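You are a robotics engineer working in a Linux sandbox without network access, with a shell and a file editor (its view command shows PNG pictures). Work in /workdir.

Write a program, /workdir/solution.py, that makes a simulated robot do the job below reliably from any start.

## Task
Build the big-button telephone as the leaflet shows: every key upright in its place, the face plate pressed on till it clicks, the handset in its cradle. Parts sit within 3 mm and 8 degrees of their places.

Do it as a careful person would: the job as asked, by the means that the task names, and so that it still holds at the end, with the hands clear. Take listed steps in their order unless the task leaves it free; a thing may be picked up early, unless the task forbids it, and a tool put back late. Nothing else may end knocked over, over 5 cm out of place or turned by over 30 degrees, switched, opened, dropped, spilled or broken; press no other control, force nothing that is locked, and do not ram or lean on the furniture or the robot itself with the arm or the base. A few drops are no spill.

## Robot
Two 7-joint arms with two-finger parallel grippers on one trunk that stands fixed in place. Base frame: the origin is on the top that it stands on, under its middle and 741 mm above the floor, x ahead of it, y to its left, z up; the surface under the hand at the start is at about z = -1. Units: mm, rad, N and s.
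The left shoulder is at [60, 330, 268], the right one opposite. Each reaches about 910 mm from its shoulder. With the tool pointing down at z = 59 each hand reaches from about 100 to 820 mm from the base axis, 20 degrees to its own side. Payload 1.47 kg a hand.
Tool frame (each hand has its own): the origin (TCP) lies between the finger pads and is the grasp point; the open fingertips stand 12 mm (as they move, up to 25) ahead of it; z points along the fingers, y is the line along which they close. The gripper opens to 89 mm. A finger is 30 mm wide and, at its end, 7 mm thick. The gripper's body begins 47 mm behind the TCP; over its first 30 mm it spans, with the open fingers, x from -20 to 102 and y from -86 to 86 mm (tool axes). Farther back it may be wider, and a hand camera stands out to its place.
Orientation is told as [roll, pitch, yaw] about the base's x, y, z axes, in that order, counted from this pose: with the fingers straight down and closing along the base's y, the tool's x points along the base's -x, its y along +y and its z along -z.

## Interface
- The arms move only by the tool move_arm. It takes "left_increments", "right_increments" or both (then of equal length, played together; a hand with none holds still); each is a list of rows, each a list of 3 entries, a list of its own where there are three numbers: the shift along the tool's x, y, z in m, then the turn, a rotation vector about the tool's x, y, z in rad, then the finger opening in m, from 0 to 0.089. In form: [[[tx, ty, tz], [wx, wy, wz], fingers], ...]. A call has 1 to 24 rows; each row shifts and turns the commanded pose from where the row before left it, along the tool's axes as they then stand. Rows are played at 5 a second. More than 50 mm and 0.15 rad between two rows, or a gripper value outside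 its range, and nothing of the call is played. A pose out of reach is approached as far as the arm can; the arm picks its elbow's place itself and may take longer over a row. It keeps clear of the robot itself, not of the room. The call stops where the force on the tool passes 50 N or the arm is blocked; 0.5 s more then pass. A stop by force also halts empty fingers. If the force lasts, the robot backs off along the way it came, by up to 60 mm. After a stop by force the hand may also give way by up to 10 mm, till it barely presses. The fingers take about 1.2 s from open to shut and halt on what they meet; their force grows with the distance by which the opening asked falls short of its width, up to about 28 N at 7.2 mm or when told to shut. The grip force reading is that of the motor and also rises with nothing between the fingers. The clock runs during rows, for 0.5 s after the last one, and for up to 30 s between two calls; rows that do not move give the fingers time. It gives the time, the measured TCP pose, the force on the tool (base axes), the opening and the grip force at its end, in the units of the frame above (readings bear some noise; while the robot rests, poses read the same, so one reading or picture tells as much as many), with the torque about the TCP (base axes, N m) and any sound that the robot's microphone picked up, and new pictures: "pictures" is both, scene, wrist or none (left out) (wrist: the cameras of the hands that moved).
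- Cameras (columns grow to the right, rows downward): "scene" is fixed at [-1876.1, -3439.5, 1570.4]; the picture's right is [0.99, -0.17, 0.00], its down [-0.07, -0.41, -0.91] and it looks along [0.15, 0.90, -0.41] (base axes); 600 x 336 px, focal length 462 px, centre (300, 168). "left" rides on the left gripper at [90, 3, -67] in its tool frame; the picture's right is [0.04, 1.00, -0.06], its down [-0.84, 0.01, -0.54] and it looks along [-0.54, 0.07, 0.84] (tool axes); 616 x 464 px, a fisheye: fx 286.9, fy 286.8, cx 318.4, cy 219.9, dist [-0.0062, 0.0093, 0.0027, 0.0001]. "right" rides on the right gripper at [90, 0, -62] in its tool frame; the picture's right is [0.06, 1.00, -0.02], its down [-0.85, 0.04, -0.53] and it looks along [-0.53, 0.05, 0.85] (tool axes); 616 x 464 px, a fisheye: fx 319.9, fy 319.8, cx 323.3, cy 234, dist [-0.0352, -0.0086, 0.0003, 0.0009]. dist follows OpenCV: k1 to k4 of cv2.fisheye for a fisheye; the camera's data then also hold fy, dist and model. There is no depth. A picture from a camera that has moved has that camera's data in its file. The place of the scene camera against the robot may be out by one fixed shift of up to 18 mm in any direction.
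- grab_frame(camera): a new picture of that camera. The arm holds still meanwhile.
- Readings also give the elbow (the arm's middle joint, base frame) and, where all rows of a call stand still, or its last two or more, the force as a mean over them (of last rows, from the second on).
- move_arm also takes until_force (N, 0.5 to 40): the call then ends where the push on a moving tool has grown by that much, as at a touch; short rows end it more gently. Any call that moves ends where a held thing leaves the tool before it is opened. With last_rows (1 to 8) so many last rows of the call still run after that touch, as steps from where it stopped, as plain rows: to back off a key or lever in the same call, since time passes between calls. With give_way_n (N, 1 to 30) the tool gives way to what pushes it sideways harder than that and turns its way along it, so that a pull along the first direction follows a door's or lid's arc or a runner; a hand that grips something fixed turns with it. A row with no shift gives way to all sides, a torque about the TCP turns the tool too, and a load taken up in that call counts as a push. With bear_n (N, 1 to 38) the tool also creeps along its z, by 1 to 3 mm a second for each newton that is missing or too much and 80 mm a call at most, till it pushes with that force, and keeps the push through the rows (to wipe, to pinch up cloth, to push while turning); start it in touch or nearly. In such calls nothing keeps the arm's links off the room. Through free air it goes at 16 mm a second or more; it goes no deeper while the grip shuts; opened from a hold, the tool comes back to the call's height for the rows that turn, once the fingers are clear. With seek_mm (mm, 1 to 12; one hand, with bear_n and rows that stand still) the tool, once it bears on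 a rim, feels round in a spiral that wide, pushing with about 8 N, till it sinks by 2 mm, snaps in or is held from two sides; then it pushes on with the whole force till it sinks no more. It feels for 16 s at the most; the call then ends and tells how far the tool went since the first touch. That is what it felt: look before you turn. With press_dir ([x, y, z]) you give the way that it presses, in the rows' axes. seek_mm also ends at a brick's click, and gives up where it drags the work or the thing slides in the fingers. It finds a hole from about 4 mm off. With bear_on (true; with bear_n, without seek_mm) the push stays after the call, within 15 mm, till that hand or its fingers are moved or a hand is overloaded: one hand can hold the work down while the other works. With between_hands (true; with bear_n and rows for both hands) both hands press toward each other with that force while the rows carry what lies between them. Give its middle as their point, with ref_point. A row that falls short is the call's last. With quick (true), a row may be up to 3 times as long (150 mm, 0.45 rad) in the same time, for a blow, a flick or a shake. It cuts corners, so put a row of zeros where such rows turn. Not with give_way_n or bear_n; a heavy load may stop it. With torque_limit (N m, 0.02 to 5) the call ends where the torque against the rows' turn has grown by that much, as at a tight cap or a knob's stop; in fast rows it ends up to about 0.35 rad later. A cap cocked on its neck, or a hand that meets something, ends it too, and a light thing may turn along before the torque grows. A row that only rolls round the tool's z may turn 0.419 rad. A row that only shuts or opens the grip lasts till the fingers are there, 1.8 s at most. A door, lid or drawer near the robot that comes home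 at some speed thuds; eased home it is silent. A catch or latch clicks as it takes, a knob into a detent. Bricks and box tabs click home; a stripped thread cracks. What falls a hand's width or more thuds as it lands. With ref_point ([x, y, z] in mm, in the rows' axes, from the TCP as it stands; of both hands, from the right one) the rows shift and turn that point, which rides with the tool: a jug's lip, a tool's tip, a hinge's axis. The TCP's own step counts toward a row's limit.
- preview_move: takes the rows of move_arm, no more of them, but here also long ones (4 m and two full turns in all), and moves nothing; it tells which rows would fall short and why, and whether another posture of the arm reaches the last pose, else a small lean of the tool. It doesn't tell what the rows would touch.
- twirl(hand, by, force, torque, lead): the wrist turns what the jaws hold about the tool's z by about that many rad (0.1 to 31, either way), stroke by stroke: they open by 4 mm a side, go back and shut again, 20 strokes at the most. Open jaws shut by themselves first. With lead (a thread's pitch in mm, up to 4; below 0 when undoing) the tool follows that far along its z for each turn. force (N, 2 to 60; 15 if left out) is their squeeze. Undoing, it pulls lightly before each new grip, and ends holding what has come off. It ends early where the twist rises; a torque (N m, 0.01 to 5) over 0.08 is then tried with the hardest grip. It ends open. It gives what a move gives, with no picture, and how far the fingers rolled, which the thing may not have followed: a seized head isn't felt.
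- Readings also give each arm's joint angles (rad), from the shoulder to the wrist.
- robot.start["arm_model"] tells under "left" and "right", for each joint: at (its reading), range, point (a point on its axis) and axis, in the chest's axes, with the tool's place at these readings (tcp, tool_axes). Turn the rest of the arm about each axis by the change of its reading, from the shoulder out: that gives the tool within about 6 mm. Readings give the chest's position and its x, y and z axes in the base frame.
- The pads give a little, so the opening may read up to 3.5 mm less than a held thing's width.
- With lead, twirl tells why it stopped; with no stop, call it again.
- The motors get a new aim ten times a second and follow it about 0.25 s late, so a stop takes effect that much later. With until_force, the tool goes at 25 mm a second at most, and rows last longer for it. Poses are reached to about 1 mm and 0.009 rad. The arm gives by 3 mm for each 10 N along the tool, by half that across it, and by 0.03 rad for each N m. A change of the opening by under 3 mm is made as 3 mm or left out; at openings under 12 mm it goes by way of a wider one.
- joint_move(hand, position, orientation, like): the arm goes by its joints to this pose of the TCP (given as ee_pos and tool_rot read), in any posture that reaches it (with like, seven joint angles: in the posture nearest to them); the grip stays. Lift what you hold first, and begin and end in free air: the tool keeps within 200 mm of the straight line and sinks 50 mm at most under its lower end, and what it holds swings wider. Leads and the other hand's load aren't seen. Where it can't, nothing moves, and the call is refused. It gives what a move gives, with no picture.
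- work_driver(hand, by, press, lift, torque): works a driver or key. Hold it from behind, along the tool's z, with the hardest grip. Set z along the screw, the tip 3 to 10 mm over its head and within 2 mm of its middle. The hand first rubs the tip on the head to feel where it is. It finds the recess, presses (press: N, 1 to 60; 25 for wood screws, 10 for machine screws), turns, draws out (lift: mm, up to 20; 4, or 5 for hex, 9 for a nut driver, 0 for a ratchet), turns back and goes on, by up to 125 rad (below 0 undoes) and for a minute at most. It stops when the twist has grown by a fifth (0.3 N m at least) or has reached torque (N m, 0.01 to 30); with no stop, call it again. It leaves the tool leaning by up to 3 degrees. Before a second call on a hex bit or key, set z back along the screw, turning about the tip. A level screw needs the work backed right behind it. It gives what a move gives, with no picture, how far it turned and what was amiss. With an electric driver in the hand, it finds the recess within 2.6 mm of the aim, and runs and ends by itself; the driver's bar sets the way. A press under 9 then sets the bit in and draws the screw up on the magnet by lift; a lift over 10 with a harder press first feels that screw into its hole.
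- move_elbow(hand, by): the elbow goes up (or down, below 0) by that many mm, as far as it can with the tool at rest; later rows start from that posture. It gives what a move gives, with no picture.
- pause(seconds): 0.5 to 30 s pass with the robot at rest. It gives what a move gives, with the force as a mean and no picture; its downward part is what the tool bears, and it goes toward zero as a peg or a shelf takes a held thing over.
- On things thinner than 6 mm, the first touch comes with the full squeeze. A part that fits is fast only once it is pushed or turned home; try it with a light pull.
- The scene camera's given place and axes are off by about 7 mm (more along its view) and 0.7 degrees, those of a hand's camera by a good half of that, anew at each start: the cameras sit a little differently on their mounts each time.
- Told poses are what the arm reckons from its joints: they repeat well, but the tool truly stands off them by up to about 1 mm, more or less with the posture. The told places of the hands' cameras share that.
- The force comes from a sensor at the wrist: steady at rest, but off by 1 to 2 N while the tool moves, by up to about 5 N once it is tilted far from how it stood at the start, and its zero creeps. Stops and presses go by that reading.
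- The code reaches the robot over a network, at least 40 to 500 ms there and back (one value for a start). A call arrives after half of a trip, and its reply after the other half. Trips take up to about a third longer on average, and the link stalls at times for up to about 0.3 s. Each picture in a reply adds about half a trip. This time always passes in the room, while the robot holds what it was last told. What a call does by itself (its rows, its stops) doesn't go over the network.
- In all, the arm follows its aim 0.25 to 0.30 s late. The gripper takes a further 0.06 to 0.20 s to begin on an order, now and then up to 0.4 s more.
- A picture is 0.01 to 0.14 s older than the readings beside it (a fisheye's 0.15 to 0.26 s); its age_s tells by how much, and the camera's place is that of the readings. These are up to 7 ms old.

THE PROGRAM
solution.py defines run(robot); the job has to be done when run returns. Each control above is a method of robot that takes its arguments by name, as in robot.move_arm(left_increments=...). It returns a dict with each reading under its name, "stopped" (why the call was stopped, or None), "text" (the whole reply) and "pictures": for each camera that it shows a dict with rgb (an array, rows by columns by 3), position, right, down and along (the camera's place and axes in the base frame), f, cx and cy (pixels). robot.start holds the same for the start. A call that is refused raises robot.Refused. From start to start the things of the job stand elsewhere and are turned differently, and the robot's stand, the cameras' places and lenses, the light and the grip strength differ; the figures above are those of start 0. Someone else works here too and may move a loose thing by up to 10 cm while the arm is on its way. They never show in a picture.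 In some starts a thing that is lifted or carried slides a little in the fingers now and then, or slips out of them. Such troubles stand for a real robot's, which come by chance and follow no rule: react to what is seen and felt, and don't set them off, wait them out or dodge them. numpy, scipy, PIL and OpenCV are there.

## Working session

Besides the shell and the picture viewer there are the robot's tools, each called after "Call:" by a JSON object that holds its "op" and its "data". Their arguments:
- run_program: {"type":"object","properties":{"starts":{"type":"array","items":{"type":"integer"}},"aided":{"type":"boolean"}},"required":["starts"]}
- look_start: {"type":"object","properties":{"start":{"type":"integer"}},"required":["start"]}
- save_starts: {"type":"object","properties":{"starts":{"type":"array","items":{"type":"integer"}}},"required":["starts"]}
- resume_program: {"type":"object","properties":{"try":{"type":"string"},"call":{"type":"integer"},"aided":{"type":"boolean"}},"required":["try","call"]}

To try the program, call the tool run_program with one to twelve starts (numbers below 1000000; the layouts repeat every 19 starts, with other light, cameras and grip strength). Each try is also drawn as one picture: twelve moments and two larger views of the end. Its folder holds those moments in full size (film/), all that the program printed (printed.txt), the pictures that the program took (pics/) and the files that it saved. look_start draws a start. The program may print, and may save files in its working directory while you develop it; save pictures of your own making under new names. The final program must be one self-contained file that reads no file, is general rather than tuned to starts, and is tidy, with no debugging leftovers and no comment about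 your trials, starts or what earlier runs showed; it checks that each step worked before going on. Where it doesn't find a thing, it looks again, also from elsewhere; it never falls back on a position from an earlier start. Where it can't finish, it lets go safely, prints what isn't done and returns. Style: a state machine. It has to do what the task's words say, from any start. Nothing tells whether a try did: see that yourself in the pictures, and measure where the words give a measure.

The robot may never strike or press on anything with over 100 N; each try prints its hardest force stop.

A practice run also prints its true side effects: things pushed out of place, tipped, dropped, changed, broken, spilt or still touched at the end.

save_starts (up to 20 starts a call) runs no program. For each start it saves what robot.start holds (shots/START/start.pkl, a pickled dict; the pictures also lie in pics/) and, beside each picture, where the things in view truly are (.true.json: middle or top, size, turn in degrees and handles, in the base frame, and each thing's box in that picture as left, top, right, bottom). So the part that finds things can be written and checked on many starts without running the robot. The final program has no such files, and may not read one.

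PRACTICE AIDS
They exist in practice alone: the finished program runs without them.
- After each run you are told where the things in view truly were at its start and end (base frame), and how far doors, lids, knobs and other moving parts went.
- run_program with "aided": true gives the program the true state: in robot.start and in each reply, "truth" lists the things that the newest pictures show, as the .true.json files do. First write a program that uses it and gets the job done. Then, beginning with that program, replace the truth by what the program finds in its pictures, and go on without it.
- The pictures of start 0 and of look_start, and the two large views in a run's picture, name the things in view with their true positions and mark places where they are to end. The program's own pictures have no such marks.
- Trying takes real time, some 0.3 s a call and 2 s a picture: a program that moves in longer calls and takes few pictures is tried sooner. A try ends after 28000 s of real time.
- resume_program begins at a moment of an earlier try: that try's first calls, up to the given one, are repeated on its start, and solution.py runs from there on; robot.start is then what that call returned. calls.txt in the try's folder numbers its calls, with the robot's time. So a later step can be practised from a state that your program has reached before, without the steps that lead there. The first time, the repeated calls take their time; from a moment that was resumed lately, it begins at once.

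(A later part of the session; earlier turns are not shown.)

```bash
cd /workdir && cat src/45_parts* src/47_tumbled*
```

```text
# --------------------------------------------------------------------------- the parts

TILTS = [np.zeros(3)] + [0.4 * spin(k * np.pi / 3)[0] for k in range(6)]
MOST_TILT = 0.8
MOST_LEAN = 0.25


class Part:
    """A loose part. Its frame lies in the middle of its underside; the sizes of each kind are for scale 1.

    SEAT is its place in the housing's frame and ENTRY the height over it at which it begins to go in.
    FACE is the height of the edges that it is searched by. TURNS leave it looking as it did. Each of
    its GRIPS gives the tool's yaw, the x and y between the fingertips, and the width between them;
    the fingertips come down to GRIP_LEVEL, and DEEPER if they lean. It is measured against the housing
    from HOVER over its seat and let go at RELEASE over it. PRESS gives the spot where it is pushed home
    and the opening of the fingers for that. TINTS bound how much greener than red and than blue it is.
    The share of its edges that has to fit is CERTAIN where it lies loose and SHOWING in its seat.
    """

    SIZE = SEAT = ENTRY = FACE = EDGES = GRIPS = GRIP_LEVEL = PRESS = TINTS = None
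    TURNS = (0.0, np.pi)
    RAISED = ()
    LIES_AT = RELEASE = 0.0
    HOVER = (0.0, 0.0, 22.0)
    CLICKS = CHATTERS = PALE = False
    CERTAIN, SHOWING = 0.8, 0.55

    def __init__(self, name, scale):
        self.name, self.scale, self.size = name, scale, scale * np.array(self.SIZE)
        self.grip_depth = self.size[2] - scale * self.GRIP_LEVEL
        self.pose, self.certainty = None, 0.0
        self.handled = self.seated = self.tumbled = False
        self.least_certainty, self.misses = self.CERTAIN, []
        self.failed_grasps = []

    def forget(self):
        self.pose, self.certainty, self.tumbled = None, 0.0, False

    def is_ruled_out(self, pose):
        """Tells whether the part was twice thought to be there, and was not."""
        return sum(norm((pose.p - miss)[:2]) < 15 for miss in self.misses) >= 2

    def edges(self, eye):
        hidden = [Box(*corners).hides(eye, self.EDGES[:, :3], -0.3) for corners in self.RAISED]
        return self.EDGES[~np.any(hidden, axis=0)] if hidden else self.EDGES

    def blocks(self, pose):
        x, y, z = self.SIZE
        body = (-x / 2, -y / 2, 0), (x / 2, y / 2, self.FACE if self.RAISED else z)
        return [Box(*(self.scale * np.array(corners)), pose) for corners in (body, *self.RAISED)]

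    def holds(self):
        """Ways to pinch the part where it lies, as (tool's pose, width, drawback, whether the hold is a rough one)."""
        for (yaw, x, y, width), flip, lean in itertools.product(self.GRIPS, (0.0, np.pi), LEANS):
            tool = self.pose @ pinch(self.scale * np.array([x, y, self.GRIP_LEVEL]), yaw + flip, lean, self.scale * width)
            off_centre = norm(np.subtract((x, y), self.GRIPS[0][1:3]))
            yield tool, self.scale * width, 12 * abs(lean) + off_centre / 5, abs(lean) > MOST_LEAN

    def fit(self, pose, views, leeway, reach, axes=np.eye(3), blocks=()):
        """Fits a pose, whose edges may be `reach` mm out, to the views. Gives it with the least share that fits.

        `leeway` tells how far the part may be shifted along the axes and turned about them.
        The told place of each earlier view may be a little out against that of the last.
        """
        models, pivot = [], pose(self.scale * self.FACE * UP)
        for view in views:
            edges = self.edges(pose.local(view.camera.p) / self.scale)
            models.append(edges[view.sees(pose(self.scale * edges[:, :3]), blocks)])
            if len(models[-1]) < 0.3 * len(edges):
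                return pose, 0.0
        cameras, leeway = [view.camera for view in views], np.r_[leeway, [0.3] * 3 * (len(views) - 1)]

        def arrange(unknowns):
            motion = Pose(pivot + axes @ unknowns[:3], turn(axes @ unknowns[3:6])) @ Pose(-pivot)
            earlier = [Pose(camera.p + shift, camera.R) for camera, shift in zip(cameras, unknowns[6:].reshape(-1, 3))]
            return motion @ pose, self.scale, earlier + cameras[-1:]

        sharpness, best = max(view.pixels_per_mm(pivot) for view in views), (pose, 0.0)
        for widest in (reach / 3, reach):
            radii = np.maximum(np.ceil(widest * sharpness * 0.65 ** np.arange(6)), 2)
            unknowns, shares = fit_edges(views, models, arrange, leeway, radii)
            if min(shares) > best[1] + 0.02:
                best = arrange(unknowns)[0], min(shares)
        return best

    def measure(self, views):
        """Where the part lies by two views. A tilt too small to be told from none is taken for none."""
        pose, share = self.fit(self.pose, views, (5, 5, 6, 0.2, 0.2, 0.1), 6.0)
        trace("free %.2f" % share, pose)  # DEV
        if pose.tilt * self.size.max() < 2.4:
            face = Pose().raised(self.scale * self.FACE)
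            level = Pose(pose(face.p), spin(pose.yaw)) @ face.inverse()
            return self.fit(level, views, (5, 5, 6, 1e-5, 1e-5, 0.1), 1.0)
        return pose, share

    def settle(self, rough, view, tilts=TILTS):
        """Fits a roughly known pose to a view, trying these tilts as long as it fits badly."""
        reach, face = 4 + self.size.max() / 15, Pose(rough(self.scale * self.FACE * UP))
        best = self.fit(rough, [view], (10, 10, 4, 0.06, 0.06, 0.2), reach)
        for tilt in tilts:
            if best[1] > 0.88:
                break
            pose = face.moved(0.0, tilt) @ face.inverse() @ rough
            for _ in range(2):
                pose, share = self.fit(pose, [view], (10, 10, 8, 0.3, 0.3, 0.2), reach)
            if share > best[1] + 0.05 and pose.tilt < MOST_TILT:
                best = pose, share
        return best

    def search(self, view, floor, tilts):
        """Looks all over a view for this part, lying face up. Gives (pose, certainty), the likeliest first."""
        found, face = [], self.scale * self.FACE
        spacing, radius = max(self.size.max() / 60, 1.3), self.size.max() / 2
        yaws = np.arange(0, 2 * np.pi / len(self.TURNS), 1.5 * spacing / radius)
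        plane, outline = Pose().raised(floor + self.LIES_AT + face), self.edges(1e3 * UP)
        for pose, _ in find_outlines(view, outline, plane, yaws, spacing, 5, [self.scale]):
            pose, share = self.settle(pose.raised(-face), view, tilts)
            if view.sees(pose(self.scale * outline[:, :3])).mean() > 0.7:
                found.append((self.right_way_round(view, pose), share - self.colour_misfit(view, pose)))
        return sorted(found, key=lambda entry: -entry[1])

    def right_way_round(self, view, pose):
        """The pose, turned as the print on the part tells where its edges do not."""
        return pose

    def colour_misfit(self, view, pose):
        """How far the colour of what shows on the part's top is from an even one within its TINTS."""
        top = plane_grid(pose @ Pose(self.size * UP), *0.36 * self.size[:2], 2.5)
        red, green, blue = np.log(np.maximum(view.colours(top)[view.sees(top)], 0) + 10).T
        if not self.TINTS or not len(green):
            return 0.0
        self.last = np.median(green - red), np.median(green - blue), np.std(red - blue), np.std(green)  # DEV
        excesses = [np.std(green) - 0.17]
        for tint, (low, high) in zip((green - red, green - blue), self.TINTS):
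            excesses += [low - np.median(tint), np.median(tint) - high, 3 * (np.std(tint) - 0.05)]
        return 3 * max(0.0, *excesses)


class Board(Part):
    SIZE, FACE, LIES_AT = (105.9, 51.7, 10.0), 1.7, 7.0
    SEAT, ENTRY, SHOWING = Housing.BOARD_POCKET - 11.4 * UP, 11.4, 0.35
    TURNS = (0.0,)
    RAISED = [((-36.4, -16.3, 1.7), (36.4, 16.3, 10.0))]
    GRIPS, GRIP_LEVEL = [(0.0, 0.0, 0.0, 32.6)], 3.2
    EDGES = np.vstack([rectangle_edges(FACE * UP, SIZE, LESS_GREEN, 2.5),
                       rectangle_edges(10.0 * UP, (72.7, 32.7), ANY_CHANGE, 8.0),
                       circle_edges(np.array([45.2, 13.4, 9.8]), 3.8, LESS_BLUE, 10),
                       circle_edges(np.array([-45.2, -13.4, 9.8]), 3.8, LESS_BLUE, 10)])
    CHIPS = np.array([(-28.8, 21.0, FACE), (47.4, -8.7, FACE), (22.5, 0.6, FACE), (17.1, -22.2, FACE)])

    def right_way_round(self, view, pose):
        return max((pose, pose @ Pose(R=spin(np.pi))),
                   key=lambda turned: np.sum(view.colours(turned(self.scale * self.CHIPS)) @ LESS_GREEN))


class Speaker(Part):
    SIZE, FACE = (34.4, 34.4, 11.0), 11.0
    SEAT, ENTRY = Housing.SPEAKER_RING, 3.8
    TURNS = tuple(np.arange(12) * np.pi / 6)
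    GRIPS, GRIP_LEVEL = [(yaw, 0.0, 0.0, 34.2) for yaw in TURNS[:6]], 4.5
    PRESS = (0.0, 0.0, FACE), 18.0
    EDGES = np.vstack([circle_edges(FACE * UP, 17.2, DARKER), circle_edges(FACE * UP, 15.2, LIGHTER),
                       circle_edges(FACE * UP, 4.3, DARKER, 16)])


class Display(Part):
    SIZE, FACE = (66.9, 26.8, 17.3), 17.3
    SEAT, ENTRY = Board.SEAT + Board.FACE * UP, 8.3
    GRIPS, GRIP_LEVEL = [(0.0, x, 0.0, 26.8) for x in (0.0, -22.0, 22.0)], 9.5
    PRESS = (0.0, 0.0, FACE), 13.0
    PALE, CERTAIN, TINTS = True, 0.68, ((-0.2, 0.17), (0.05, 0.42))
    EDGES = np.vstack([rectangle_edges(FACE * UP, SIZE, ANY_CHANGE, 2.0),
                       rectangle_edges(FACE * UP, (61.6, 21.2), LESS_YELLOW, 2.5)])

    def edges(self, eye):
        """Close under the hand the shiny frame mirrors the fingers, so that any colour may show on it."""
        return self.EDGES if eye[2] > 130 else self.EDGES * (np.arange(12) < 9)


class Plate(Part):
    SIZE, FACE, LIES_AT = (121.4, 175.3, 16.2), 3.0, 6.0
    SEAT, ENTRY = np.array([33.7, 0.35, 0.0]), 13.0
    TURNS = (0.0,)
    RAISED = [((-43.0, 21.2, 3.0), (43.0, 34.8, 16.2))]
    GRIPS, GRIP_LEVEL = [(0.0, 0.0, 28.0, 13.6)], 5.8
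    PRESS = (0.0, 28.0, 16.2), 0.0
    CLICKS = CHATTERS = True
    EDGES = np.vstack([rectangle_edges(FACE * UP, SIZE, ANY_CHANGE),
                       rectangle_edges(np.array([0.0, 54.6, FACE]), (69.0, 28.9), LIGHTER)]
                      + [rectangle_edges(np.array([32.0 * i, 3.6 - 25.0 * j, 3.0]), (27.1, 20.4), LIGHTER, 7.0)
                         for i in (-1, 0, 1) for j in range(4)])


class Handset(Part):
    SIZE, FACE = (46.0, 178.0, 40.0), 34.0
    SEAT, ENTRY = Housing.SPEAKER_RING - 7.7 * UP, 7.7
    GRIPS, GRIP_LEVEL = [(np.pi / 2, 0.0, y, 46.0) for y in (0.0, -20.0, 20.0)], 20.0
    HOVER = (-70.0, 0.0, 30.0)
    PALE, CERTAIN, TINTS = True, 0.9, ((-0.22, 0.12), (-0.15, 0.35))
    CORE = np.array([(x, end * y, z) for x in (-21, 21) for end in (-1, 1)
                     for y, z in ((0.5, 38.0), (73.0, 34.0), (87.0, 22.0), (86.0, 2.0))])

    def edges(self, eye):
        edges = outline_edges(self.CORE, 2.0, eye, ANY_CHANGE, 3.0)
        return edges[(edges[:, 2] > 15) | (abs(edges[:, 1]) > 46)]


LEGENDS = """\
                   |                   |        ..         |          ...      |                   |                   |
       .+++:       |      .:+++:.      |      :++++:.      |         .+++:     |    .:++:++++:     |       :::::.      |
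     .:####:       |     :+#####+:     |    .+######+.     |        .+###:     |    .########+     |     .:#####+.     |
    .+#####:       |    .+##+++##+.    |    :###+:+##+     |        :####:     |    .##++++++:     |     :###++##:     |
    .##:+##:       |    :##+. .+##.    |    :##:  :##+.    |       .#####:     |    :##+           |    .+#+. .+#:     |
    .:. +##:       |    .:+:   +##:    |    .::.  .##+.    |      .+#++##:     |    :##:           |    :##:   ..      |
        +##:       |          .+##.    |        ..:##+     |      :##::##:     |    :##+:++:.      |    :##:.::.       |
        +##:       |         .+##+.    |       :+###+.     |     .##: :##:     |    :#######+:     |    +##+####+.     |
        +##:       |        .+##+.     |       :###+:      |    .+#+. :##:     |    :###++###+.    |    +####+###+.    |
        +##:       |       .+##+:      |       .:++##+     |    :##.  :##:     |    :++:. .+##:    |    +##+..:+##.    |
        +##:       |      :+##+.       |          .+##.    |   .+#+:::+##+:.   |           +##:    |    :##:   +##:    |
        +##:       |     :+##:.        |    :::    +##:    |   :###########:   |     ..    :##:    |    :##:   +##:    |
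        +##:       |    .+##:.         |   .+##:  .+##:    |   .++++++####+.   |    +#+.  .+##:    |    :##+. .+##:    |
    ..::+##:::.    |    :###+:++::.    |    :###+++##+.    |    ......+##:.    |    +##+::+##+.    |    .+##+:+##+.    |
    :#########+    |    +#########:    |    .+######+:     |          :##:     |    .+######+:     |     .+######:     |
    .+##+##+##+    |    :+++++++++:    |      :++++:.      |          :++:     |     .:+##++.      |      .++##+:      |
      .. ......    |     ..........    |        ...        |           ..      |       ....        |        ...        |
                   |    :: .::. .::.   |   .::..::..:::.   |    .:::... ...    |    .:.......      |  .:..:.:....::.   |
                   |   .:+.:+:::::..   |   ::.::::..::.    |    ::...::::::    |     :::::.::      |  :+::+:+::::::+.  |
   .++++++++++:    |   :++::+:+:+.     |   :: ::+:..+::.   |    ::.::++++::    |     ::++:.::      |  .+::+::::::..:.  |
    .:.::.::::.    |   :::::::+:+::.   |   :+:::::..:..    |    :::+:+::+::    |   .::::::::+..    |  .:+:::::+::..:.  |
                   |   :..:.:::..::.   |   .::...:...      |    .:::.:..::.    |   .::.:..::++:    |  ..:.:...:..::.   |
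                   |                   |                   |                   |                   |                   |
                   |         .         |                   |                   |                   |        .    .     |
    :+++++++++:    |      ::+++:.      |      .:+++:       |                   |      .:+++:.      |       :+.  :+.    |
    :#########+    |     :######+:     |     :######+      |                   |     .+#####+.     |       +#. .+#.    |
    :+++++++##:    |    .###::+##+.    |    .###+++##:     |        ..         |    .+##+++##:     |      .++. .#+     |
          .+#+.    |    :##+  .+##.    |    :##+. :##+.    |        +#.        |    .##+. :##+.    |     ..#+. :#+     |
          :##:     |    :##+  .+##.    |    +##:   +##.    |      :++#++.      |    :##:  .+##.    |    :++##++###+.   |
         .##+.     |    .+#+. :##+.    |    +##:   +##:    |      :####+.      |    :##:   +##:    |    +###++###++.   |
         +##:      |     :+##+##+.     |    :##+  .+##:    |      .+###.       |    +##:   +##:    |     .+#. .++.     |
        :##+       |     .+#####+.     |    :###+:+###:    |      .#++#:       |    +##:   +##:    |     .++  .#+      |
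       .+##.       |    .+#+:::##+.    |     +#####+##:    |       :..:.       |    +##:   +##:    |     :#+. :#+.     |
       :##+.       |    :##:   +##:    |      :+++:+##:    |                   |    :##:   +##:    |   .+###++###+:    |
       +##:        |    +##:   :##:    |           +##.    |                   |    :##:  .+##.    |   .+##+++##++:    |
      .+##.        |    +##:   +##:    |    .++:  :##+.    |                   |    .##+. .##+.    |    .++. .#+..     |
      .##+.        |    :##+:.:###:    |    .###::+##:     |                   |     +##+:+##:     |    .#+  .#+       |
      :##+         |    .+#######:     |     :######+.     |                   |     .+#####+.     |    :#:  :#:       |
      :##+         |     .:+++++:.     |      :++++:.      |                   |      .++++:.      |    :+.  :+.       |
       ...         |        ...        |         .         |                   |        ...        |     .    .        |
   .:.........:.   |   .::::. ::. ..   |...:..:......:..:: |                   |        ..         |                   |
  .::::::::::::.   |    :+.+:.+:+.:.   |.::+::::+:.:::..:: |     .. ..  ..     |       .:+:        |     ..........    |
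  .+:::.::+:::::   |    :: :: :::::.   |.+::::.:+: .+: .:. |   .:+++++++++:    |       .:+:.       |    :+++++++++:    |
  .:. :::::.::::   |    :+ ::.+.:+:    | :+:+:.::: .:..::. |    ::::::::::.    |        .:.        |    .:::::::::.    |
       .:     .    |    .. .::: .:.    | ::.:...... . .:::.|                   |         .         |                   |
                   |                   |                   |                   |                   |                   |
"""


def legend_picture(number, spacing, half, yaw=0.0):
    """A key's legend on a square grid as that of plane_grid, and where on the grid the key's top is."""
    block, column = divmod(number, 6)
    lines = LEGENDS.splitlines()[23 * block:23 * block + 23][::-1]
    drawn = np.array([[" .:+#".index(mark) / 4 for mark in line[20 * column:20 * column + 19]] for line in lines])
    x, y, _ = plane_grid(Pose(R=spin(-yaw)), half, half, spacing).astype(np.float32).transpose(2, 0, 1)
    picture = cv2.remap(drawn.astype(np.float32), x / 0.75 + 9, y / 0.75 + 11, cv2.INTER_CUBIC)
    return picture, (abs(x) < 11.0) & (abs(y) < 8.0)


class Key(Part):
    SIZE, FACE = (25.9, 18.9, 13.2), 13.2
    ENTRY, CERTAIN = 9.8, 0.86
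    TURNS = (0.0,)
    GRIPS, GRIP_LEVEL = [(0.0, 0.0, 0.0, 19.0), (np.pi / 2, 0.0, 0.0, 26.0)], 7.1
    RELEASE, PRESS = 5.5, ((0.0, 0.0, FACE), 0.0)
    CORE = Box((-10.95, -7.45, 1.8), (10.95, 7.45, 11.1)).corners
    STEM = np.array([(-3.4, -2.3, -1.0), (3.4, 2.3, 9.5)])
    SIGNS = "123456789*0#"

    def __init__(self, number, scale):
        super().__init__(f"key {self.SIGNS[number]}", scale)
        row, column = divmod(number, 3)
        self.number, self.SEAT = number, Housing.KEYPAD + np.r_[Housing.KEY_PITCH * (column - 1, 1.5 - row), 0.8]
        picture = cv2.GaussianBlur(legend_picture(number, 0.1, 9.0)[0], (0, 0), 2)
        rims = cv2.findContours(np.uint8(picture > 0.45), cv2.RETR_LIST, cv2.CHAIN_APPROX_NONE)[0]
        x, y = np.vstack(rims)[::9, 0].T
        slope_y, slope_x = np.gradient(picture)
        inward = np.column_stack([slope_x[y, x], slope_y[y, x], 0 * x])
        bold = norm(inward, axis=1) > 0.048
        inward /= norm(inward, axis=1, keepdims=True)
        self.legend = np.column_stack([0.1 * x - 9, 0.1 * y - 9, 0 * x + self.FACE, np.cross(UP, inward), inward,
                                       np.tile(LIGHTER, (len(x), 1))])[bold]

    def edges(self, eye):
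        return np.vstack([outline_edges(self.CORE, 2.0, eye, LIGHTER, 1.4), self.legend])

    def holds(self):
        """A key may lie any way up. Rough holds take what stands highest of it, even askew, with the pads upright."""
        if not self.tumbled:
            yield from (hold for hold in super().holds() if not hold[-1])
        surface = self.blocks(self.pose)[0].surface(2.0)
        axes = [axis for axis in np.vstack([self.pose.R.T, -self.pose.R.T]) if abs(axis[2]) < 0.6]
        for axis, askew, depth in itertools.product(axes, (0.0, 0.35, -0.35), (9.5, 7.0, 4.5)):
            yaw, level = np.arctan2(-axis[0], axis[1]) + askew, surface[:, 2].max() - depth
            upper = surface[surface[:, 2] > level] @ spin(yaw)
            middle, width = (upper[:, 0].mean(), (upper[:, 1].min() + upper[:, 1].max()) / 2, level), np.ptp(upper[:, 1])
            drawback = 16 + 12 * np.hypot(askew, axis[2]) - depth
            for lean in LEANS:
                yield pinch(spin(yaw) @ middle, yaw, lean, width), width, drawback + 4 * abs(lean), True


class LegendReader:
    """Finds keys in a view and tells them apart by their legends."""

    SPACING, HALF, SHIFTS = 0.75, 13.5, 5
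    YAWS = np.radians(np.arange(0, 360, 7.5))

    def __init__(self, scale):
        self.scale = scale
        drawn = [legend_picture(number, self.SPACING, self.HALF, yaw) for number in range(12) for yaw in self.YAWS]
        self.side = len(drawn[0][0])
        self.masks = np.array([mask.ravel() for _, mask in drawn[:len(self.YAWS)]], np.float32)
        bank = np.array([cv2.GaussianBlur(picture, (0, 0), 0.7) for picture, _ in drawn]).reshape(12, *self.masks.shape)
        bank = self.masks * (bank - ((bank * self.masks).sum(2) / self.masks.sum(1))[..., None])
        self.bank = bank / norm(bank, axis=2, keepdims=True)

    def read(self, view, top):
        """Reads a key's top that lies near the origin of the frame `top`.

        Gives (certainty, number, pose) for the best reading and for the best one the other way round.
        """
        spacing = self.SPACING * self.scale
        half = spacing * (self.side // 2 + self.SHIFTS)
        grey = view.colours(plane_grid(top, half, half, spacing)).min(2)
        patches = np.lib.stride_tricks.sliding_window_view(grey - grey.mean(), (self.side, self.side))
        patches = patches.reshape(-1, self.side ** 2).T
        spread = self.masks @ patches ** 2 - (self.masks @ patches) ** 2 / self.masks.sum(1)[:, None]
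        scores, readings = self.bank @ patches / np.sqrt(np.maximum(spread, 0) + 1000), []
        for _ in range(2):
            number, yaw, shift = np.unravel_index(scores.argmax(), scores.shape)
            y, x = np.array(divmod(shift, 2 * self.SHIFTS + 1)) - self.SHIFTS
            pose = top @ Pose((spacing * x, spacing * y, -self.scale * Key.FACE), spin(self.YAWS[yaw]))
            readings.append((float(scores.max()), int(number), pose))
            scores[:, np.cos(self.YAWS - self.YAWS[yaw]) > -0.9] = 0.0
        return readings

    def prints(self, view, floor):
        """The spots in a view that look like light print on a dark key."""
        grid = view.grid_on(Pose().raised(floor + self.scale * Key.FACE), self.scale)
        grey = np.maximum(view.colours(grid), 0).mean(2)
        narrow, wide = (cv2.getStructuringElement(cv2.MORPH_ELLIPSE, (size, size)) for size in (9, 11))
        ground = cv2.morphologyEx(grey, cv2.MORPH_OPEN, narrow)
        likeness = cv2.GaussianBlur(grey - ground, (0, 0), 3.5) / (cv2.dilate(ground, wide) + 10) * view.sees(grid)
        return [grid[cell] for cell in peaks_of(likeness, 40, 12) if likeness[cell] > 0.18]

    def confirm(self, view, key, pose):
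        """How well the legend that shows there agrees with a key in this pose."""
        for likeness, number, legend in self.read(view, pose @ Pose(key.size * UP)):
            if number == key.number and legend.R[:, 0] @ pose.R[:, 0] > 0.95:
                return likeness
        return 0.0

    def identify(self, view, spot, keys):
        """Gives (certainty, key, pose) for the key whose legend and outline fit best at a spot."""
        best = 0.0, None, None
        for tilts in (TILTS[:1], TILTS):
            pairs = sorted((self.read(view, Pose(spot, turn(tilt))) for tilt in tilts), key=lambda pair: -pair[0][0])
            clearest, _, pose = pairs[0][0]
            spot = pose(self.scale * Key.FACE * UP)
            for likeness, number, rough in itertools.chain(*pairs[:2]):
                key = keys[number]
                if likeness > max(0.7, clearest - 0.12) and view.sees(rough(key.scale * key.CORE[1::2])).all():
                    pose, share = key.settle(rough, view, TILTS[:1])
                    certainty = 0.3 * share + 0.7 * self.confirm(view, key, pose)
                    if certainty > best[0]:
                        best = certainty, key, pose
                        self.last = (certainty - 0.3 * share) / 0.7, share  # DEV
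            if best[0] > 0.935 or clearest < 0.5:
                break
        return best


class Silhouette:
    """What a view shows round a spot: +1 where it is dark and no known block explains that, -1 where it is light."""

    def __init__(self, view, spot, half, dark_blocks, light_blocks):
        self.eye, self.grid = view.camera.p, plane_grid(Pose(spot), half, half, 1.0)
        unlettered = cv2.morphologyEx(view.colours(self.grid).max(2), cv2.MORPH_OPEN, np.ones((7, 7)))
        darkness = np.clip((0.41 - unlettered / np.median(view.rgb.max(2))) / 0.08, -1, 1)
        dark, light = (np.min([block.entry(self.eye, self.grid, margin) for block in blocks], axis=0)
                       for blocks, margin in ((dark_blocks, 1.0), (light_blocks, 0.0)))
        explained = cv2.morphologyEx(np.uint8(dark < light), cv2.MORPH_CLOSE, np.ones((7, 7)))
        darkness[(explained > 0) & (darkness > 0)] = 0.0
        self.evidence = cv2.GaussianBlur(np.float32(darkness * view.sees(self.grid)), (0, 0), 1.0)

    def at(self, points):
        corner, rays = self.grid[0, 0], points - self.eye
        cells = np.float32(self.eye + rays * (corner[2] - self.eye[2]) / rays[..., 2:] - corner)
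        return cv2.remap(self.evidence, cells[..., 0], cells[..., 1], cv2.INTER_LINEAR)

    def patches(self):
        """The middles of the dark patches that have about a key's size, the likeliest first."""
        dark = np.maximum(self.evidence, 0)
        likeness = cv2.GaussianBlur(dark, (0, 0), 6.0) - cv2.GaussianBlur(dark, (0, 0), 20.0)
        likeness -= norm(self.grid - self.grid.mean((0, 1)), axis=-1) / 500
        return [self.grid[cell] for cell in peaks_of(likeness, 4, 25) if likeness[cell] > 0.1]


def fit_block(silhouettes, size, spot, solids):
    """The pose of the block near a spot that covers the most of the dark in the silhouettes and the least of the light.

    Gives it with the shares of the block that show dark and light.
    """
    random, count = np.random.default_rng(0), 400
    face = np.array(list(itertools.product((-0.5, 0.5), *[np.linspace(-0.4, 0.4, 5)] * 2)))
    points = np.vstack([np.roll(face, axis, axis=1) for axis in range(3)]) * size
    areas = np.repeat(np.diag(size.prod() / size), len(face), axis=1)

    tops = np.float32(1e4 * (1 - np.min([solid.entry(spot + 1e4 * UP, silhouettes[0].grid) for solid in solids], axis=0)))
    tops, corner = np.maximum(tops, -30.0), silhouettes[0].grid[0, 0]

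    def cover(places, turns):
        axes = turn(turns)
        surface = places[:, None] + points @ axes.transpose(0, 2, 1)
        x, y, z = np.float32(surface - corner).transpose(2, 0, 1)
        sunk = np.clip(cv2.remap(tops, x, y, cv2.INTER_LINEAR) - z, 0, 4) / 2
        return (np.hstack([silhouette.at(surface) - sunk for silhouette in silhouettes]),
                np.hstack([abs((spot - seen.eye) @ axes) @ areas / norm(spot - seen.eye) for seen in silhouettes]))

    places, turns = spot + random.uniform(-1, 1, (count, 3)) * (15, 15, 25), random.normal(0, 1.5, (count, 3))
    scores = np.full(count, -np.inf)
    for spread in np.geomspace(6.0, 0.2, 60):
        new_places = places + random.normal(0, spread, (count, 3))
        new_turns = turn_vector(turn(random.normal(0, spread / 10, (count, 3))) @ turn(turns))
        new_scores = np.multiply(*cover(new_places, new_turns)).sum(1)
        better = new_scores > scores
        places[better], turns[better], scores[better] = new_places[better], new_turns[better], new_scores[better]
        kept = np.argsort(-scores)[np.arange(count) % (count - 40)]
        places, turns, scores = places[kept], turns[kept], scores[kept]
    evidence, weights = cover(places[:1], turns[:1])
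    return Pose(places[0], turn(turns[0])), *(np.average(np.maximum(sign * evidence, 0), weights=weights) for sign in (1, -1))
```

```bash
cd /workdir && cat src/50_bench* src/60_pilot*
```

```text
# --------------------------------------------------------------------------- the work place

class Leaflet:
    """The leaflet on its easel behind the housing, which the hands have to keep clear of."""

    SIZE, SLOPE = (412.0, 297.0), turn((np.radians(59), 0.0, 0.0))
    EDGES = rectangle_edges(np.zeros(3), SIZE, ANY_CHANGE)
    LINES = np.vstack([rectangle_edges(np.array([0.0, -14.5, 0.0]), size, ANY_CHANGE)
                       for size in ((133.0, 257.0), (398.0, 85.5))])

    @classmethod
    def find(cls, view, housing):
        """Gives the room that it takes up; all of the room behind the housing if it does not show."""
        plane = housing.pose @ Pose((0.0, 290.0, 100.0), cls.SLOPE)
        (rough, scale), = find_outlines(view, np.vstack([cls.EDGES, cls.LINES]), plane, np.radians(np.arange(-6, 7)),
                                        3.0, 1, np.arange(0.9, 1.11, 0.025))
        rough = Pose(rough.p, plane.R)

        def arrange(unknowns):
            return rough.moved(unknowns[:3], unknowns[3] * UP), scale + unknowns[4], [view.camera]

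        edges = cls.EDGES[view.sees(rough(scale * cls.EDGES[:, :3]))]
        unknowns, (share,) = fit_edges([view], [edges], arrange, (8, 8, 8, 0.1, 0.02), (12, 8, 5, 3, 2))
        pose, scale, _ = arrange(unknowns)
        eye, foot = view.camera.p, pose((0.0, -scale * cls.SIZE[1] / 2, 0.0))
        stretch = (housing.floor - 6 - eye[2]) / (foot[2] - eye[2])
        pose, (x, y) = Pose(eye + stretch * (pose.p - eye), pose.R), stretch * scale * np.array(cls.SIZE) / 2 + 3
        trace("leaflet %.2f" % share, pose((0, -y + 3, 0)), "%.1f" % np.degrees(pose.yaw), round(2 * x - 6))  # DEV
        if share < 0.4:
            return Box((-900, -200, -200), (900, 160, 10), plane)
        return Box((-x, -y, -200), (x, y, 2), pose)


class Bench:
    """What is known of the housing, the parts and the things round them."""

    ROBOT_MAST = (Post((0, 0), 54, -30, 0), Post((0, 0), 49, 0, 56), Post((0, 0), 40, 56, 86),
                  Box((-125, -27, 86), (74, 27, 108)), Box((-150, -17, 108), (17, 17, 900)), Post((-88, 0), 36, 86, 125))

    def __init__(self, arms):
        self.fixtures = list(self.ROBOT_MAST)
        for arm in arms:
            self.fixtures += [Post(arm.shoulder, 64, -30, 200), Post(arm.shoulder, 70, 200, 330)]
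        self.housing = self.leaflet = self.reader = None
        self.parts, self.keys = [], []

    def lay_out(self):
        """Makes the parts, in the leaflet's order, at the housing's scale."""
        scale = self.housing.scale
        self.reader = LegendReader(scale)
        self.keys = [Key(number, scale) for number in range(12)]
        self.parts = [Board("circuit board", scale), Speaker("speaker", scale), Display("display", scale), *self.keys,
                      Plate("face plate", scale), Handset("handset", scale)]

    def find_housing_again(self, view):
        housing, before = self.housing, self.housing.pose
        for pose, _ in find_outlines(view, Housing.EDGES, before, np.arange(-0.8, 0.81, 0.05), 4.0, 3, [housing.scale]):
            housing.pose = pose
            if housing.refit([view], (10, 10, 1e-5, 0.1, 1e-5), (10, 6, 4, 2), blocks=self.seated_blocks()) > 0.6:
                return
        housing.pose = before

    def seat(self, part):
        return self.housing.spot(part.SEAT)

    def is_started(self, part):
        """Tells whether a part has begun to go into its seat."""
        pose = self.seat(part).inverse() @ part.pose
        turned = min(abs(wrap(pose.yaw - yaw)) for yaw in part.TURNS)
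        return norm(pose.p[:2]) < 3 and pose.p[2] < part.ENTRY - 1.5 and turned < 0.3 and pose.tilt < 0.2

    def is_buried(self, view, part, pose):
        """Tells whether a pose would put the part behind the leaflet, into the housing's body or under the table."""
        x, y, z = self.housing.pose.local(pose.p) / self.housing.scale
        if abs(x) < Housing.SIZE[0] / 2 - 5 and abs(y) < Housing.SIZE[1] / 2 - 5:
            fits_in = part.size.max() < 50 or norm(pose.p - self.seat(part).p) < 12
            return not part.handled or z < (-14 if fits_in else -6)
        return z < -Housing.SIZE[2] - 20 or self.leaflet.hides(view.camera.p, pose.p)

    def shows_seated(self, view, part):
        """Tells whether a view shows the part within 3 mm and a few degrees of its place."""
        seat = self.seat(part)
        pose, share = part.fit(seat, [view], (0.7, 0.7, 0.7, 0.01, 0.01, 0.05), 3.0, blocks=self.seated_blocks())
        trace("check %.2f" % share, seat.inverse() @ pose, trace_error(part, seat))  # DEV
        if part in self.keys and self.reader.confirm(view, part, pose) < 0.8:
            return False
        return share > part.SHOWING and norm(pose.p - seat.p) < 3.0 and abs(wrap(pose.yaw - seat.yaw)) < 0.1

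    def seated_blocks(self, but=None):
        return [block for part in self.parts if part.seated and part is not but for block in part.blocks(self.seat(part))]

    def blocks_of(self, parts):
        return [block for part in parts if part.seated or part.pose
                for block in part.blocks(self.seat(part) if part.seated else part.pose)]

    def stems(self):
        return [self.housing.block(key.SEAT + key.STEM) for key in self.keys if not key.seated]

    def dark_and_pale(self, but):
        """The blocks of all that is known on the mat but one part: those that may show dark, and the pale ones."""
        housing, others = self.housing, [part for part in self.parts if part is not but]
        dark, pale = (self.blocks_of(part for part in others if part.PALE is shade) for shade in (False, True))
        return (dark + self.stems() + [housing.block(Housing.BRACKETS), housing.block(Housing.POCKET_MOUTH)],
                pale + [housing.block(Housing.BODY)])

    def low_obstacles(self, but):
        return sum(self.dark_and_pale(but), [])

    def lies_awry(self, part):
        """Tells whether the part is a key that has come down tilted or on top of something."""
        return part in self.keys and part.handled and (part.pose.tilt > 0.3 or part.pose.p[2] > self.housing.floor + 7)

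    def dark_patch(self, view, key, spot):
        """The likeliest place round a spot for a key that shows no legend, or None."""
        spot = np.r_[spot[:2], self.housing.pose.p[2]]
        patches = Silhouette(view, spot, 130, *self.dark_and_pale(key)).patches()
        return next((patch for patch in patches if not key.is_ruled_out(Pose(patch))), None)

    def find_tumbled(self, views, key, spot):
        """The pose of a key that lies any way up near a spot, by views from several sides; or None."""
        silhouettes = [Silhouette(view, spot, 70, *self.dark_and_pale(key)) for view in views]
        middle, dark, light = fit_block(silhouettes, key.size, spot, self.stems() + self.seated_blocks())

        def likelihood(pose):
            """The top is the face that shows the legend, or else the one that shows least."""
            facings = [pose.local(view.camera.p)[2] / norm(view.camera.p - pose.p) for view in views]
            return max([0.2 - 0.3 * max(facings)] + [self.reader.confirm(view, key, pose) or -1
                                                     for view, facing in zip(views, facings) if facing > 0.25])

        poses = [middle @ Pose(R=turn(np.pi * axis)) @ Pose(-key.size * UP / 2) for axis in np.eye(4, 3)]
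        trace("tumbled dark %.2f light %.2f" % (dark, light), np.array(list(map(likelihood, poses))), max(poses, key=likelihood), trace_error(key, max(poses, key=likelihood)))  # DEV
        self.last = dark, light, max(poses, key=likelihood)  # DEV
        return max(poses, key=likelihood) if dark > 0.25 and light < 0.15 else None

    def notice(self, view, parts, floor, tilts=()):
        """Notes where these parts lie, at about the height `floor`. With one key, it notes all that show."""
        if any(part in self.keys for part in parts):
            found = [self.reader.identify(view, spot, self.keys) for spot in self.reader.prints(view, floor)]
            for certainty, key, pose in sorted(found, key=lambda entry: entry[0]):
                if key and not key.seated and certainty > max(key.least_certainty, key.certainty - 0.03):
                    if not self.is_buried(view, key, pose):
                        self.note(key, pose, certainty)
        for part in parts:
            if part not in self.keys:
                for pose, certainty in part.search(view, floor, tilts):
                    if certainty > part.least_certainty and not (self.is_buried(view, part, pose) or part.is_ruled_out(pose)):
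                        self.note(part, pose, certainty)
                        break

    def note(self, part, pose, certainty):
        for other in self.parts:
            if other is not part and other.pose and norm((other.pose.p - pose.p)[:2]) < 10:
                other.forget()
        trace("note", part.name, pose, "%.2f" % certainty) if not part.pose or norm(part.pose.p - pose.p) > 6 else None  # DEV
        part.pose, part.certainty = pose, certainty


# --------------------------------------------------------------------------- planning

CRUISE_HEIGHT = 52.0
SIDESTEPS = [np.zeros(3)] + [length * spin(k * np.pi / 4)[0] for length in (20, 40, 60) for k in range(8)]
OPEN_MIDDLE = (290.0, 0.0)
HUBS = [(), (OPEN_MIDDLE,), ((330.0, 170.0),), ((330.0, -170.0),), ((200.0, 110.0),), ((200.0, -110.0),)]


class Grasp:
    """A way to hold a part: `held` is its pose in the tool's frame. A rough one is good only for setting it aside."""

    def __init__(self, arm, part, held, width, rough):
        self.arm, self.part, self.held, self.width, self.rough = arm, part, held, width, rough
        self.opening = WIDE_OPEN

    def tool_for(self, pose):
        """Where the tool is when the part has this pose."""
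        return pose @ self.held.inverse()

    @property
    def lean(self):
        """The tool's lean when the part is upright."""
        return np.arctan2(self.held.R[0, 2], -self.held.R[2, 2])

    @property
    def resting_tool(self):
        """The tool's axes, at yaw zero, that bring the part as nearly upright as the hand can."""
        middle = (min(LEANS) + max(LEANS)) / 2
        return Pose(R=tool_axes(0.0, np.clip(middle + wrap(self.lean - middle), min(LEANS), max(LEANS))))

    @property
    def length(self):
        """How far the part stretches along the pads."""
        return abs(self.held.R[0]) @ self.part.size

    def likeness(self, other):
        """1 for the same grasp, less for another one with the same hand, and 0 with the other hand."""
        alike = norm(turn_vector(self.held.R @ other.held.R.T)) < 0.1
        return (self.arm is other.arm) * (1.0 if alike else 0.3)

    def close_on(self, pose):
        """The fingers, closing on a part that lay at this pose, have centred it and turned it square to them."""
        change = self.arm.pose.inverse() @ pose @ self.held.inverse()
        pads = (tip_length(self.width) - 4) * UP
        pitch = turn(turn_vector(change.R) * (0, 1, 0))
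        self.held = Pose(change(pads) * (1, 0, 1), pitch) @ Pose(-pads) @ self.held

    def slides(self):
        """Poses that the part may have taken between the fingers, the likeliest first."""
        pads = Pose((tip_length(self.width) - 4) * UP)
        shifts = [x for x in (0, 10, -10, 20, -20, 30, -30) if abs(x) < 5 + self.length / 3]
        for pitch, z, x in itertools.product((0.0, 0.17, -0.17, 0.35, -0.35), (0, 8), shifts):
            yield pads @ Pose((x, 0, z), turn((0.0, pitch, 0.0))) @ pads.inverse() @ self.held

    def points(self):
        return np.vstack([hand_points(round(self.width))] + [block.surface(18.0) for block in self.part.blocks(self.held)])


class Planner:
    """Chooses ways and grasps that the arms can follow and that keep clear of what is on the bench."""

    def __init__(self, bench):
        self.bench = bench

    def aloft(self, pose, points):
        """The pose, raised until the points pass over all that lies on the table."""
        floor = self.bench.housing.floor if self.bench.housing else 0.0
        return pose.raised(max(0.0, floor + CRUISE_HEIGHT - pose(points)[:, 2].min()))

    def way_out(self, pose, points):
        """The nearest pose aloft, and well clear of the fixtures, to which the way is straight; or None."""
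        aloft, points = self.aloft(pose, points), pose(points)
        near = [fixture for fixture in self.bench.fixtures if clearance(points, [fixture]) < 80]
        for sidestep in SIDESTEPS:
            shift = aloft.p + sidestep - pose.p
            if all(clearance(points + share * shift, near) > 3 + 7 * share for share in (1.0, 0.25, 0.5, 0.75)):
                return aloft.moved(sidestep)
        return None

    def is_free(self, arm, pose, points, margin=6.0):
        return arm.reach_margin(pose) > 0 and clearance(pose(points), self.bench.fixtures) > margin

    def sweep(self, arm, start, end, hubs):
        """Poses from start to end by way of the hubs, with the last joint turning evenly."""
        corners = np.array([start.p, *[(x, y, (start.p[2] + end.p[2]) / 2) for x, y in hubs], end.p])
        lengths = np.r_[0, np.cumsum(norm(np.diff(corners, axis=0), axis=1) + 1e-6)]
        (lean, yaw), (last_lean, _) = lean_and_yaw(start.R @ FINGERS_DOWN), lean_and_yaw(end.R @ FINGERS_DOWN)
        twist = arm.twist_after(arm.twist_now(), end) - arm.twist_now()

        def pose_at(share):
            place = [np.interp(share * lengths[-1], lengths, values) for values in corners.T]
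            leaning = turn(lean + share * (last_lean - lean))
            swing = wrap(arm.heading(Pose(place, leaning @ FINGERS_DOWN)) - arm.heading(start))
            return Pose(place, leaning @ tool_axes(yaw + swing + share * twist))

        shares = np.linspace(0, 1, 25)
        fine = [pose_at(share) for share in shares]
        rows = np.r_[0, np.cumsum([max(norm(b.p - a.p) / 40, norm(turn_vector(b.R @ a.R.T)) / 0.135, 1e-6)
                                   for a, b in zip(fine, fine[1:])])]
        return [pose_at(share) for share in np.interp(np.linspace(0, rows[-1], int(rows[-1]) + 2), rows, shares)]

    def route(self, arm, target, points):
        """The poses of a way to the target for a tool with these points, or None."""
        start, end = (self.way_out(pose, points) or self.aloft(pose, points) for pose in (arm.aim, target))
        margin = min(6.0, *(clearance(pose(points), self.bench.fixtures) - 1 for pose in (start, end)))
        previews = 0
        for extra, hubs in itertools.product((0.0, 70.0, 220.0), HUBS):
            way = [self.aloft(pose.raised(-extra), points).raised(extra) for pose in self.sweep(arm, start, end, hubs)]
            if all(self.is_free(arm, pose, points, margin) for pose in way[1:]):
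                poses = arm.line(*way, target, step=45.0)
                if arm.can_follow(poses):
                    return poses
                previews += 1
                if previews == 3:
                    break
        return None

    def placings(self, grasp, twist):
        """The part's poses in its seat that the arm can give it, the one with the least turning first."""
        arm, found = grasp.arm, []
        for yaw in grasp.part.TURNS:
            tool = grasp.tool_for(self.bench.seat(grasp.part) @ Pose(R=spin(yaw)))
            if abs(arm.twist(tool)) < EASY_TWIST and self.is_free(arm, tool, hand_points(round(grasp.width))):
                found.append((abs(arm.twist(tool) - twist), yaw))
        return sorted(found)

    def grasps(self, part, arms, busy_arm):
        """The ways to take a part from where it lies, the best first."""
        pose, queue = part.pose, []
        for (tool, width, cost, rough), arm in itertools.product(part.holds(), arms):
            twist, margin = arm.twist(tool), arm.reach_margin(tool)
            if margin > 0 and abs(twist) < EASY_TWIST:
                grasp = Grasp(arm, part, tool.inverse() @ pose, width, rough)
                placings = [] if rough else self.placings(grasp, twist)
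                cost += 0.4 * abs(twist - arm.twist_now()) + (0.4 * placings[0][0] if placings else 8)
                cost += 1.6 * max(0, abs(twist) - 2.6) + max(0, 25 - margin) / 8 + 1.5 * (arm is not busy_arm)
                cost += 25 * max(0, (grasp.resting_tool @ grasp.held).tilt - 0.35)
                heapq.heappush(queue, (cost + 4 * sum(map(grasp.likeness, part.failed_grasps)), len(queue), grasp, False))

        ground = min(block.corners[:, 2].min() for block in part.blocks(pose))
        near = [block for block in self.bench.low_obstacles(part) if block.distance(pose.p) < 170]
        near.append(Box((-300, -300, -50), (300, 300, -1), Pose(pose.p).at_height(ground)))
        while queue:
            cost, order, grasp, fitted = heapq.heappop(queue)
            if not fitted:
                heapq.heappush(queue, (cost + self.fit_in(grasp, grasp.tool_for(pose), near), order, grasp, True))
            elif np.isfinite(cost):
                yield grasp

    def fit_in(self, grasp, tool, obstacles):
        """Gives a grasp the opening that leaves the fingers the most room, and tells how awkward its place is."""
        above = tool.raised(grasp.part.grip_depth + 14)
        if not self.is_free(grasp.arm, tool, hand_points(round(grasp.width)), 4.0):
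            return np.inf
        openings = [round(grasp.width + gap) for gap in (16, 11, 7)]
        room, grasp.opening = max((min(clearance(tool(hand_points(opening)), obstacles), 0.2 * (opening - grasp.width)), opening)
                                  for opening in openings)
        points = np.vstack([tool(hand_points(grasp.opening)), above(hand_points(grasp.opening))])
        if room < -3 or clearance(points, self.bench.fixtures) < 4 or not self.way_out(above, hand_points(grasp.opening)):
            return np.inf
        far_out = max(0, abs(points[:, 1]).max() - 520, points[:, 0].max() - 700)
        return 2 * (3.3 - room) + 30 * (room < 0.5) + far_out / 10

    def viewpoints(self, grasp):
        """Poses like that of a grasp, from which the camera looks down on the part."""
        part, arm, points = grasp.part, grasp.arm, hand_points(grasp.opening)
        tool = grasp.tool_for(part.pose)
        lean, _ = lean_and_yaw(tool.R @ FINGERS_DOWN)
        shares = max(0.0, 0.85 - grasp.length / 180), 0.3, 0.0
        for (height, righting), share in itertools.product(((115, 0.0), (165, 0.0), (205, 0.6)), shares):
            pose = tool.moved(0.0, -righting * lean)
            offset = pose(arm.camera_in_tool.p) - part.pose.p
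            rise = height + part.size[2] + part.size.max() / 4 - offset[2]
            pose = self.aloft(pose.moved(np.r_[-share * offset[:2], rise]), points)
            ray = (pose @ arm.camera_in_tool).local(part.pose.p)
            if ray[2] > 0.8 * norm(ray) and self.is_free(arm, pose, points):
                yield pose

    def resting_places(self, grasp):
        """Tool poses that put the held part down on free spots of the mat, the handiest first."""
        arm, part, housing, found = grasp.arm, grasp.part, self.bench.housing, []
        obstacles, radius = self.bench.low_obstacles(part) + self.bench.fixtures, norm(part.size[:2]) / 2
        corners = part.blocks(grasp.resting_tool @ grasp.held)[0].corners
        resting = grasp.resting_tool.moved(-np.r_[corners.mean(0)[:2], grasp.resting_tool(grasp.points())[:, 2].min()])
        for x, y in itertools.product(np.arange(-330.0, 400.0, 25.0), np.arange(-105.0, 170.0, 25.0)):
            spot = housing.spot((x, y, -Housing.SIZE[2]))
            on_mat = -housing.block(Housing.OVER_THE_MAT).distance(spot.p)
            room = min(clearance(spot.p + 6 * UP, obstacles), on_mat + 0.2 * radius) - radius
            if room < -0.4 * radius or norm((spot.p - arm.shoulder)[:2]) < 270:
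                continue
            for yaw in np.arange(8) * np.pi / 4:
                tool = spot @ Pose(R=spin(yaw)) @ resting
                if arm.reach_margin(tool) > 15 and abs(arm.twist(tool)) < 2.6:
                    cost = norm(tool.p - arm.aim.p) / 100 + abs(arm.twist(tool) - arm.twist_now()) - min(room, 30) / 6
                    found.append((cost, tool))
        for _, tool in sorted(found, key=lambda entry: entry[0]):
            if clearance(tool(grasp.points()), obstacles) > 8:
                yield tool
```

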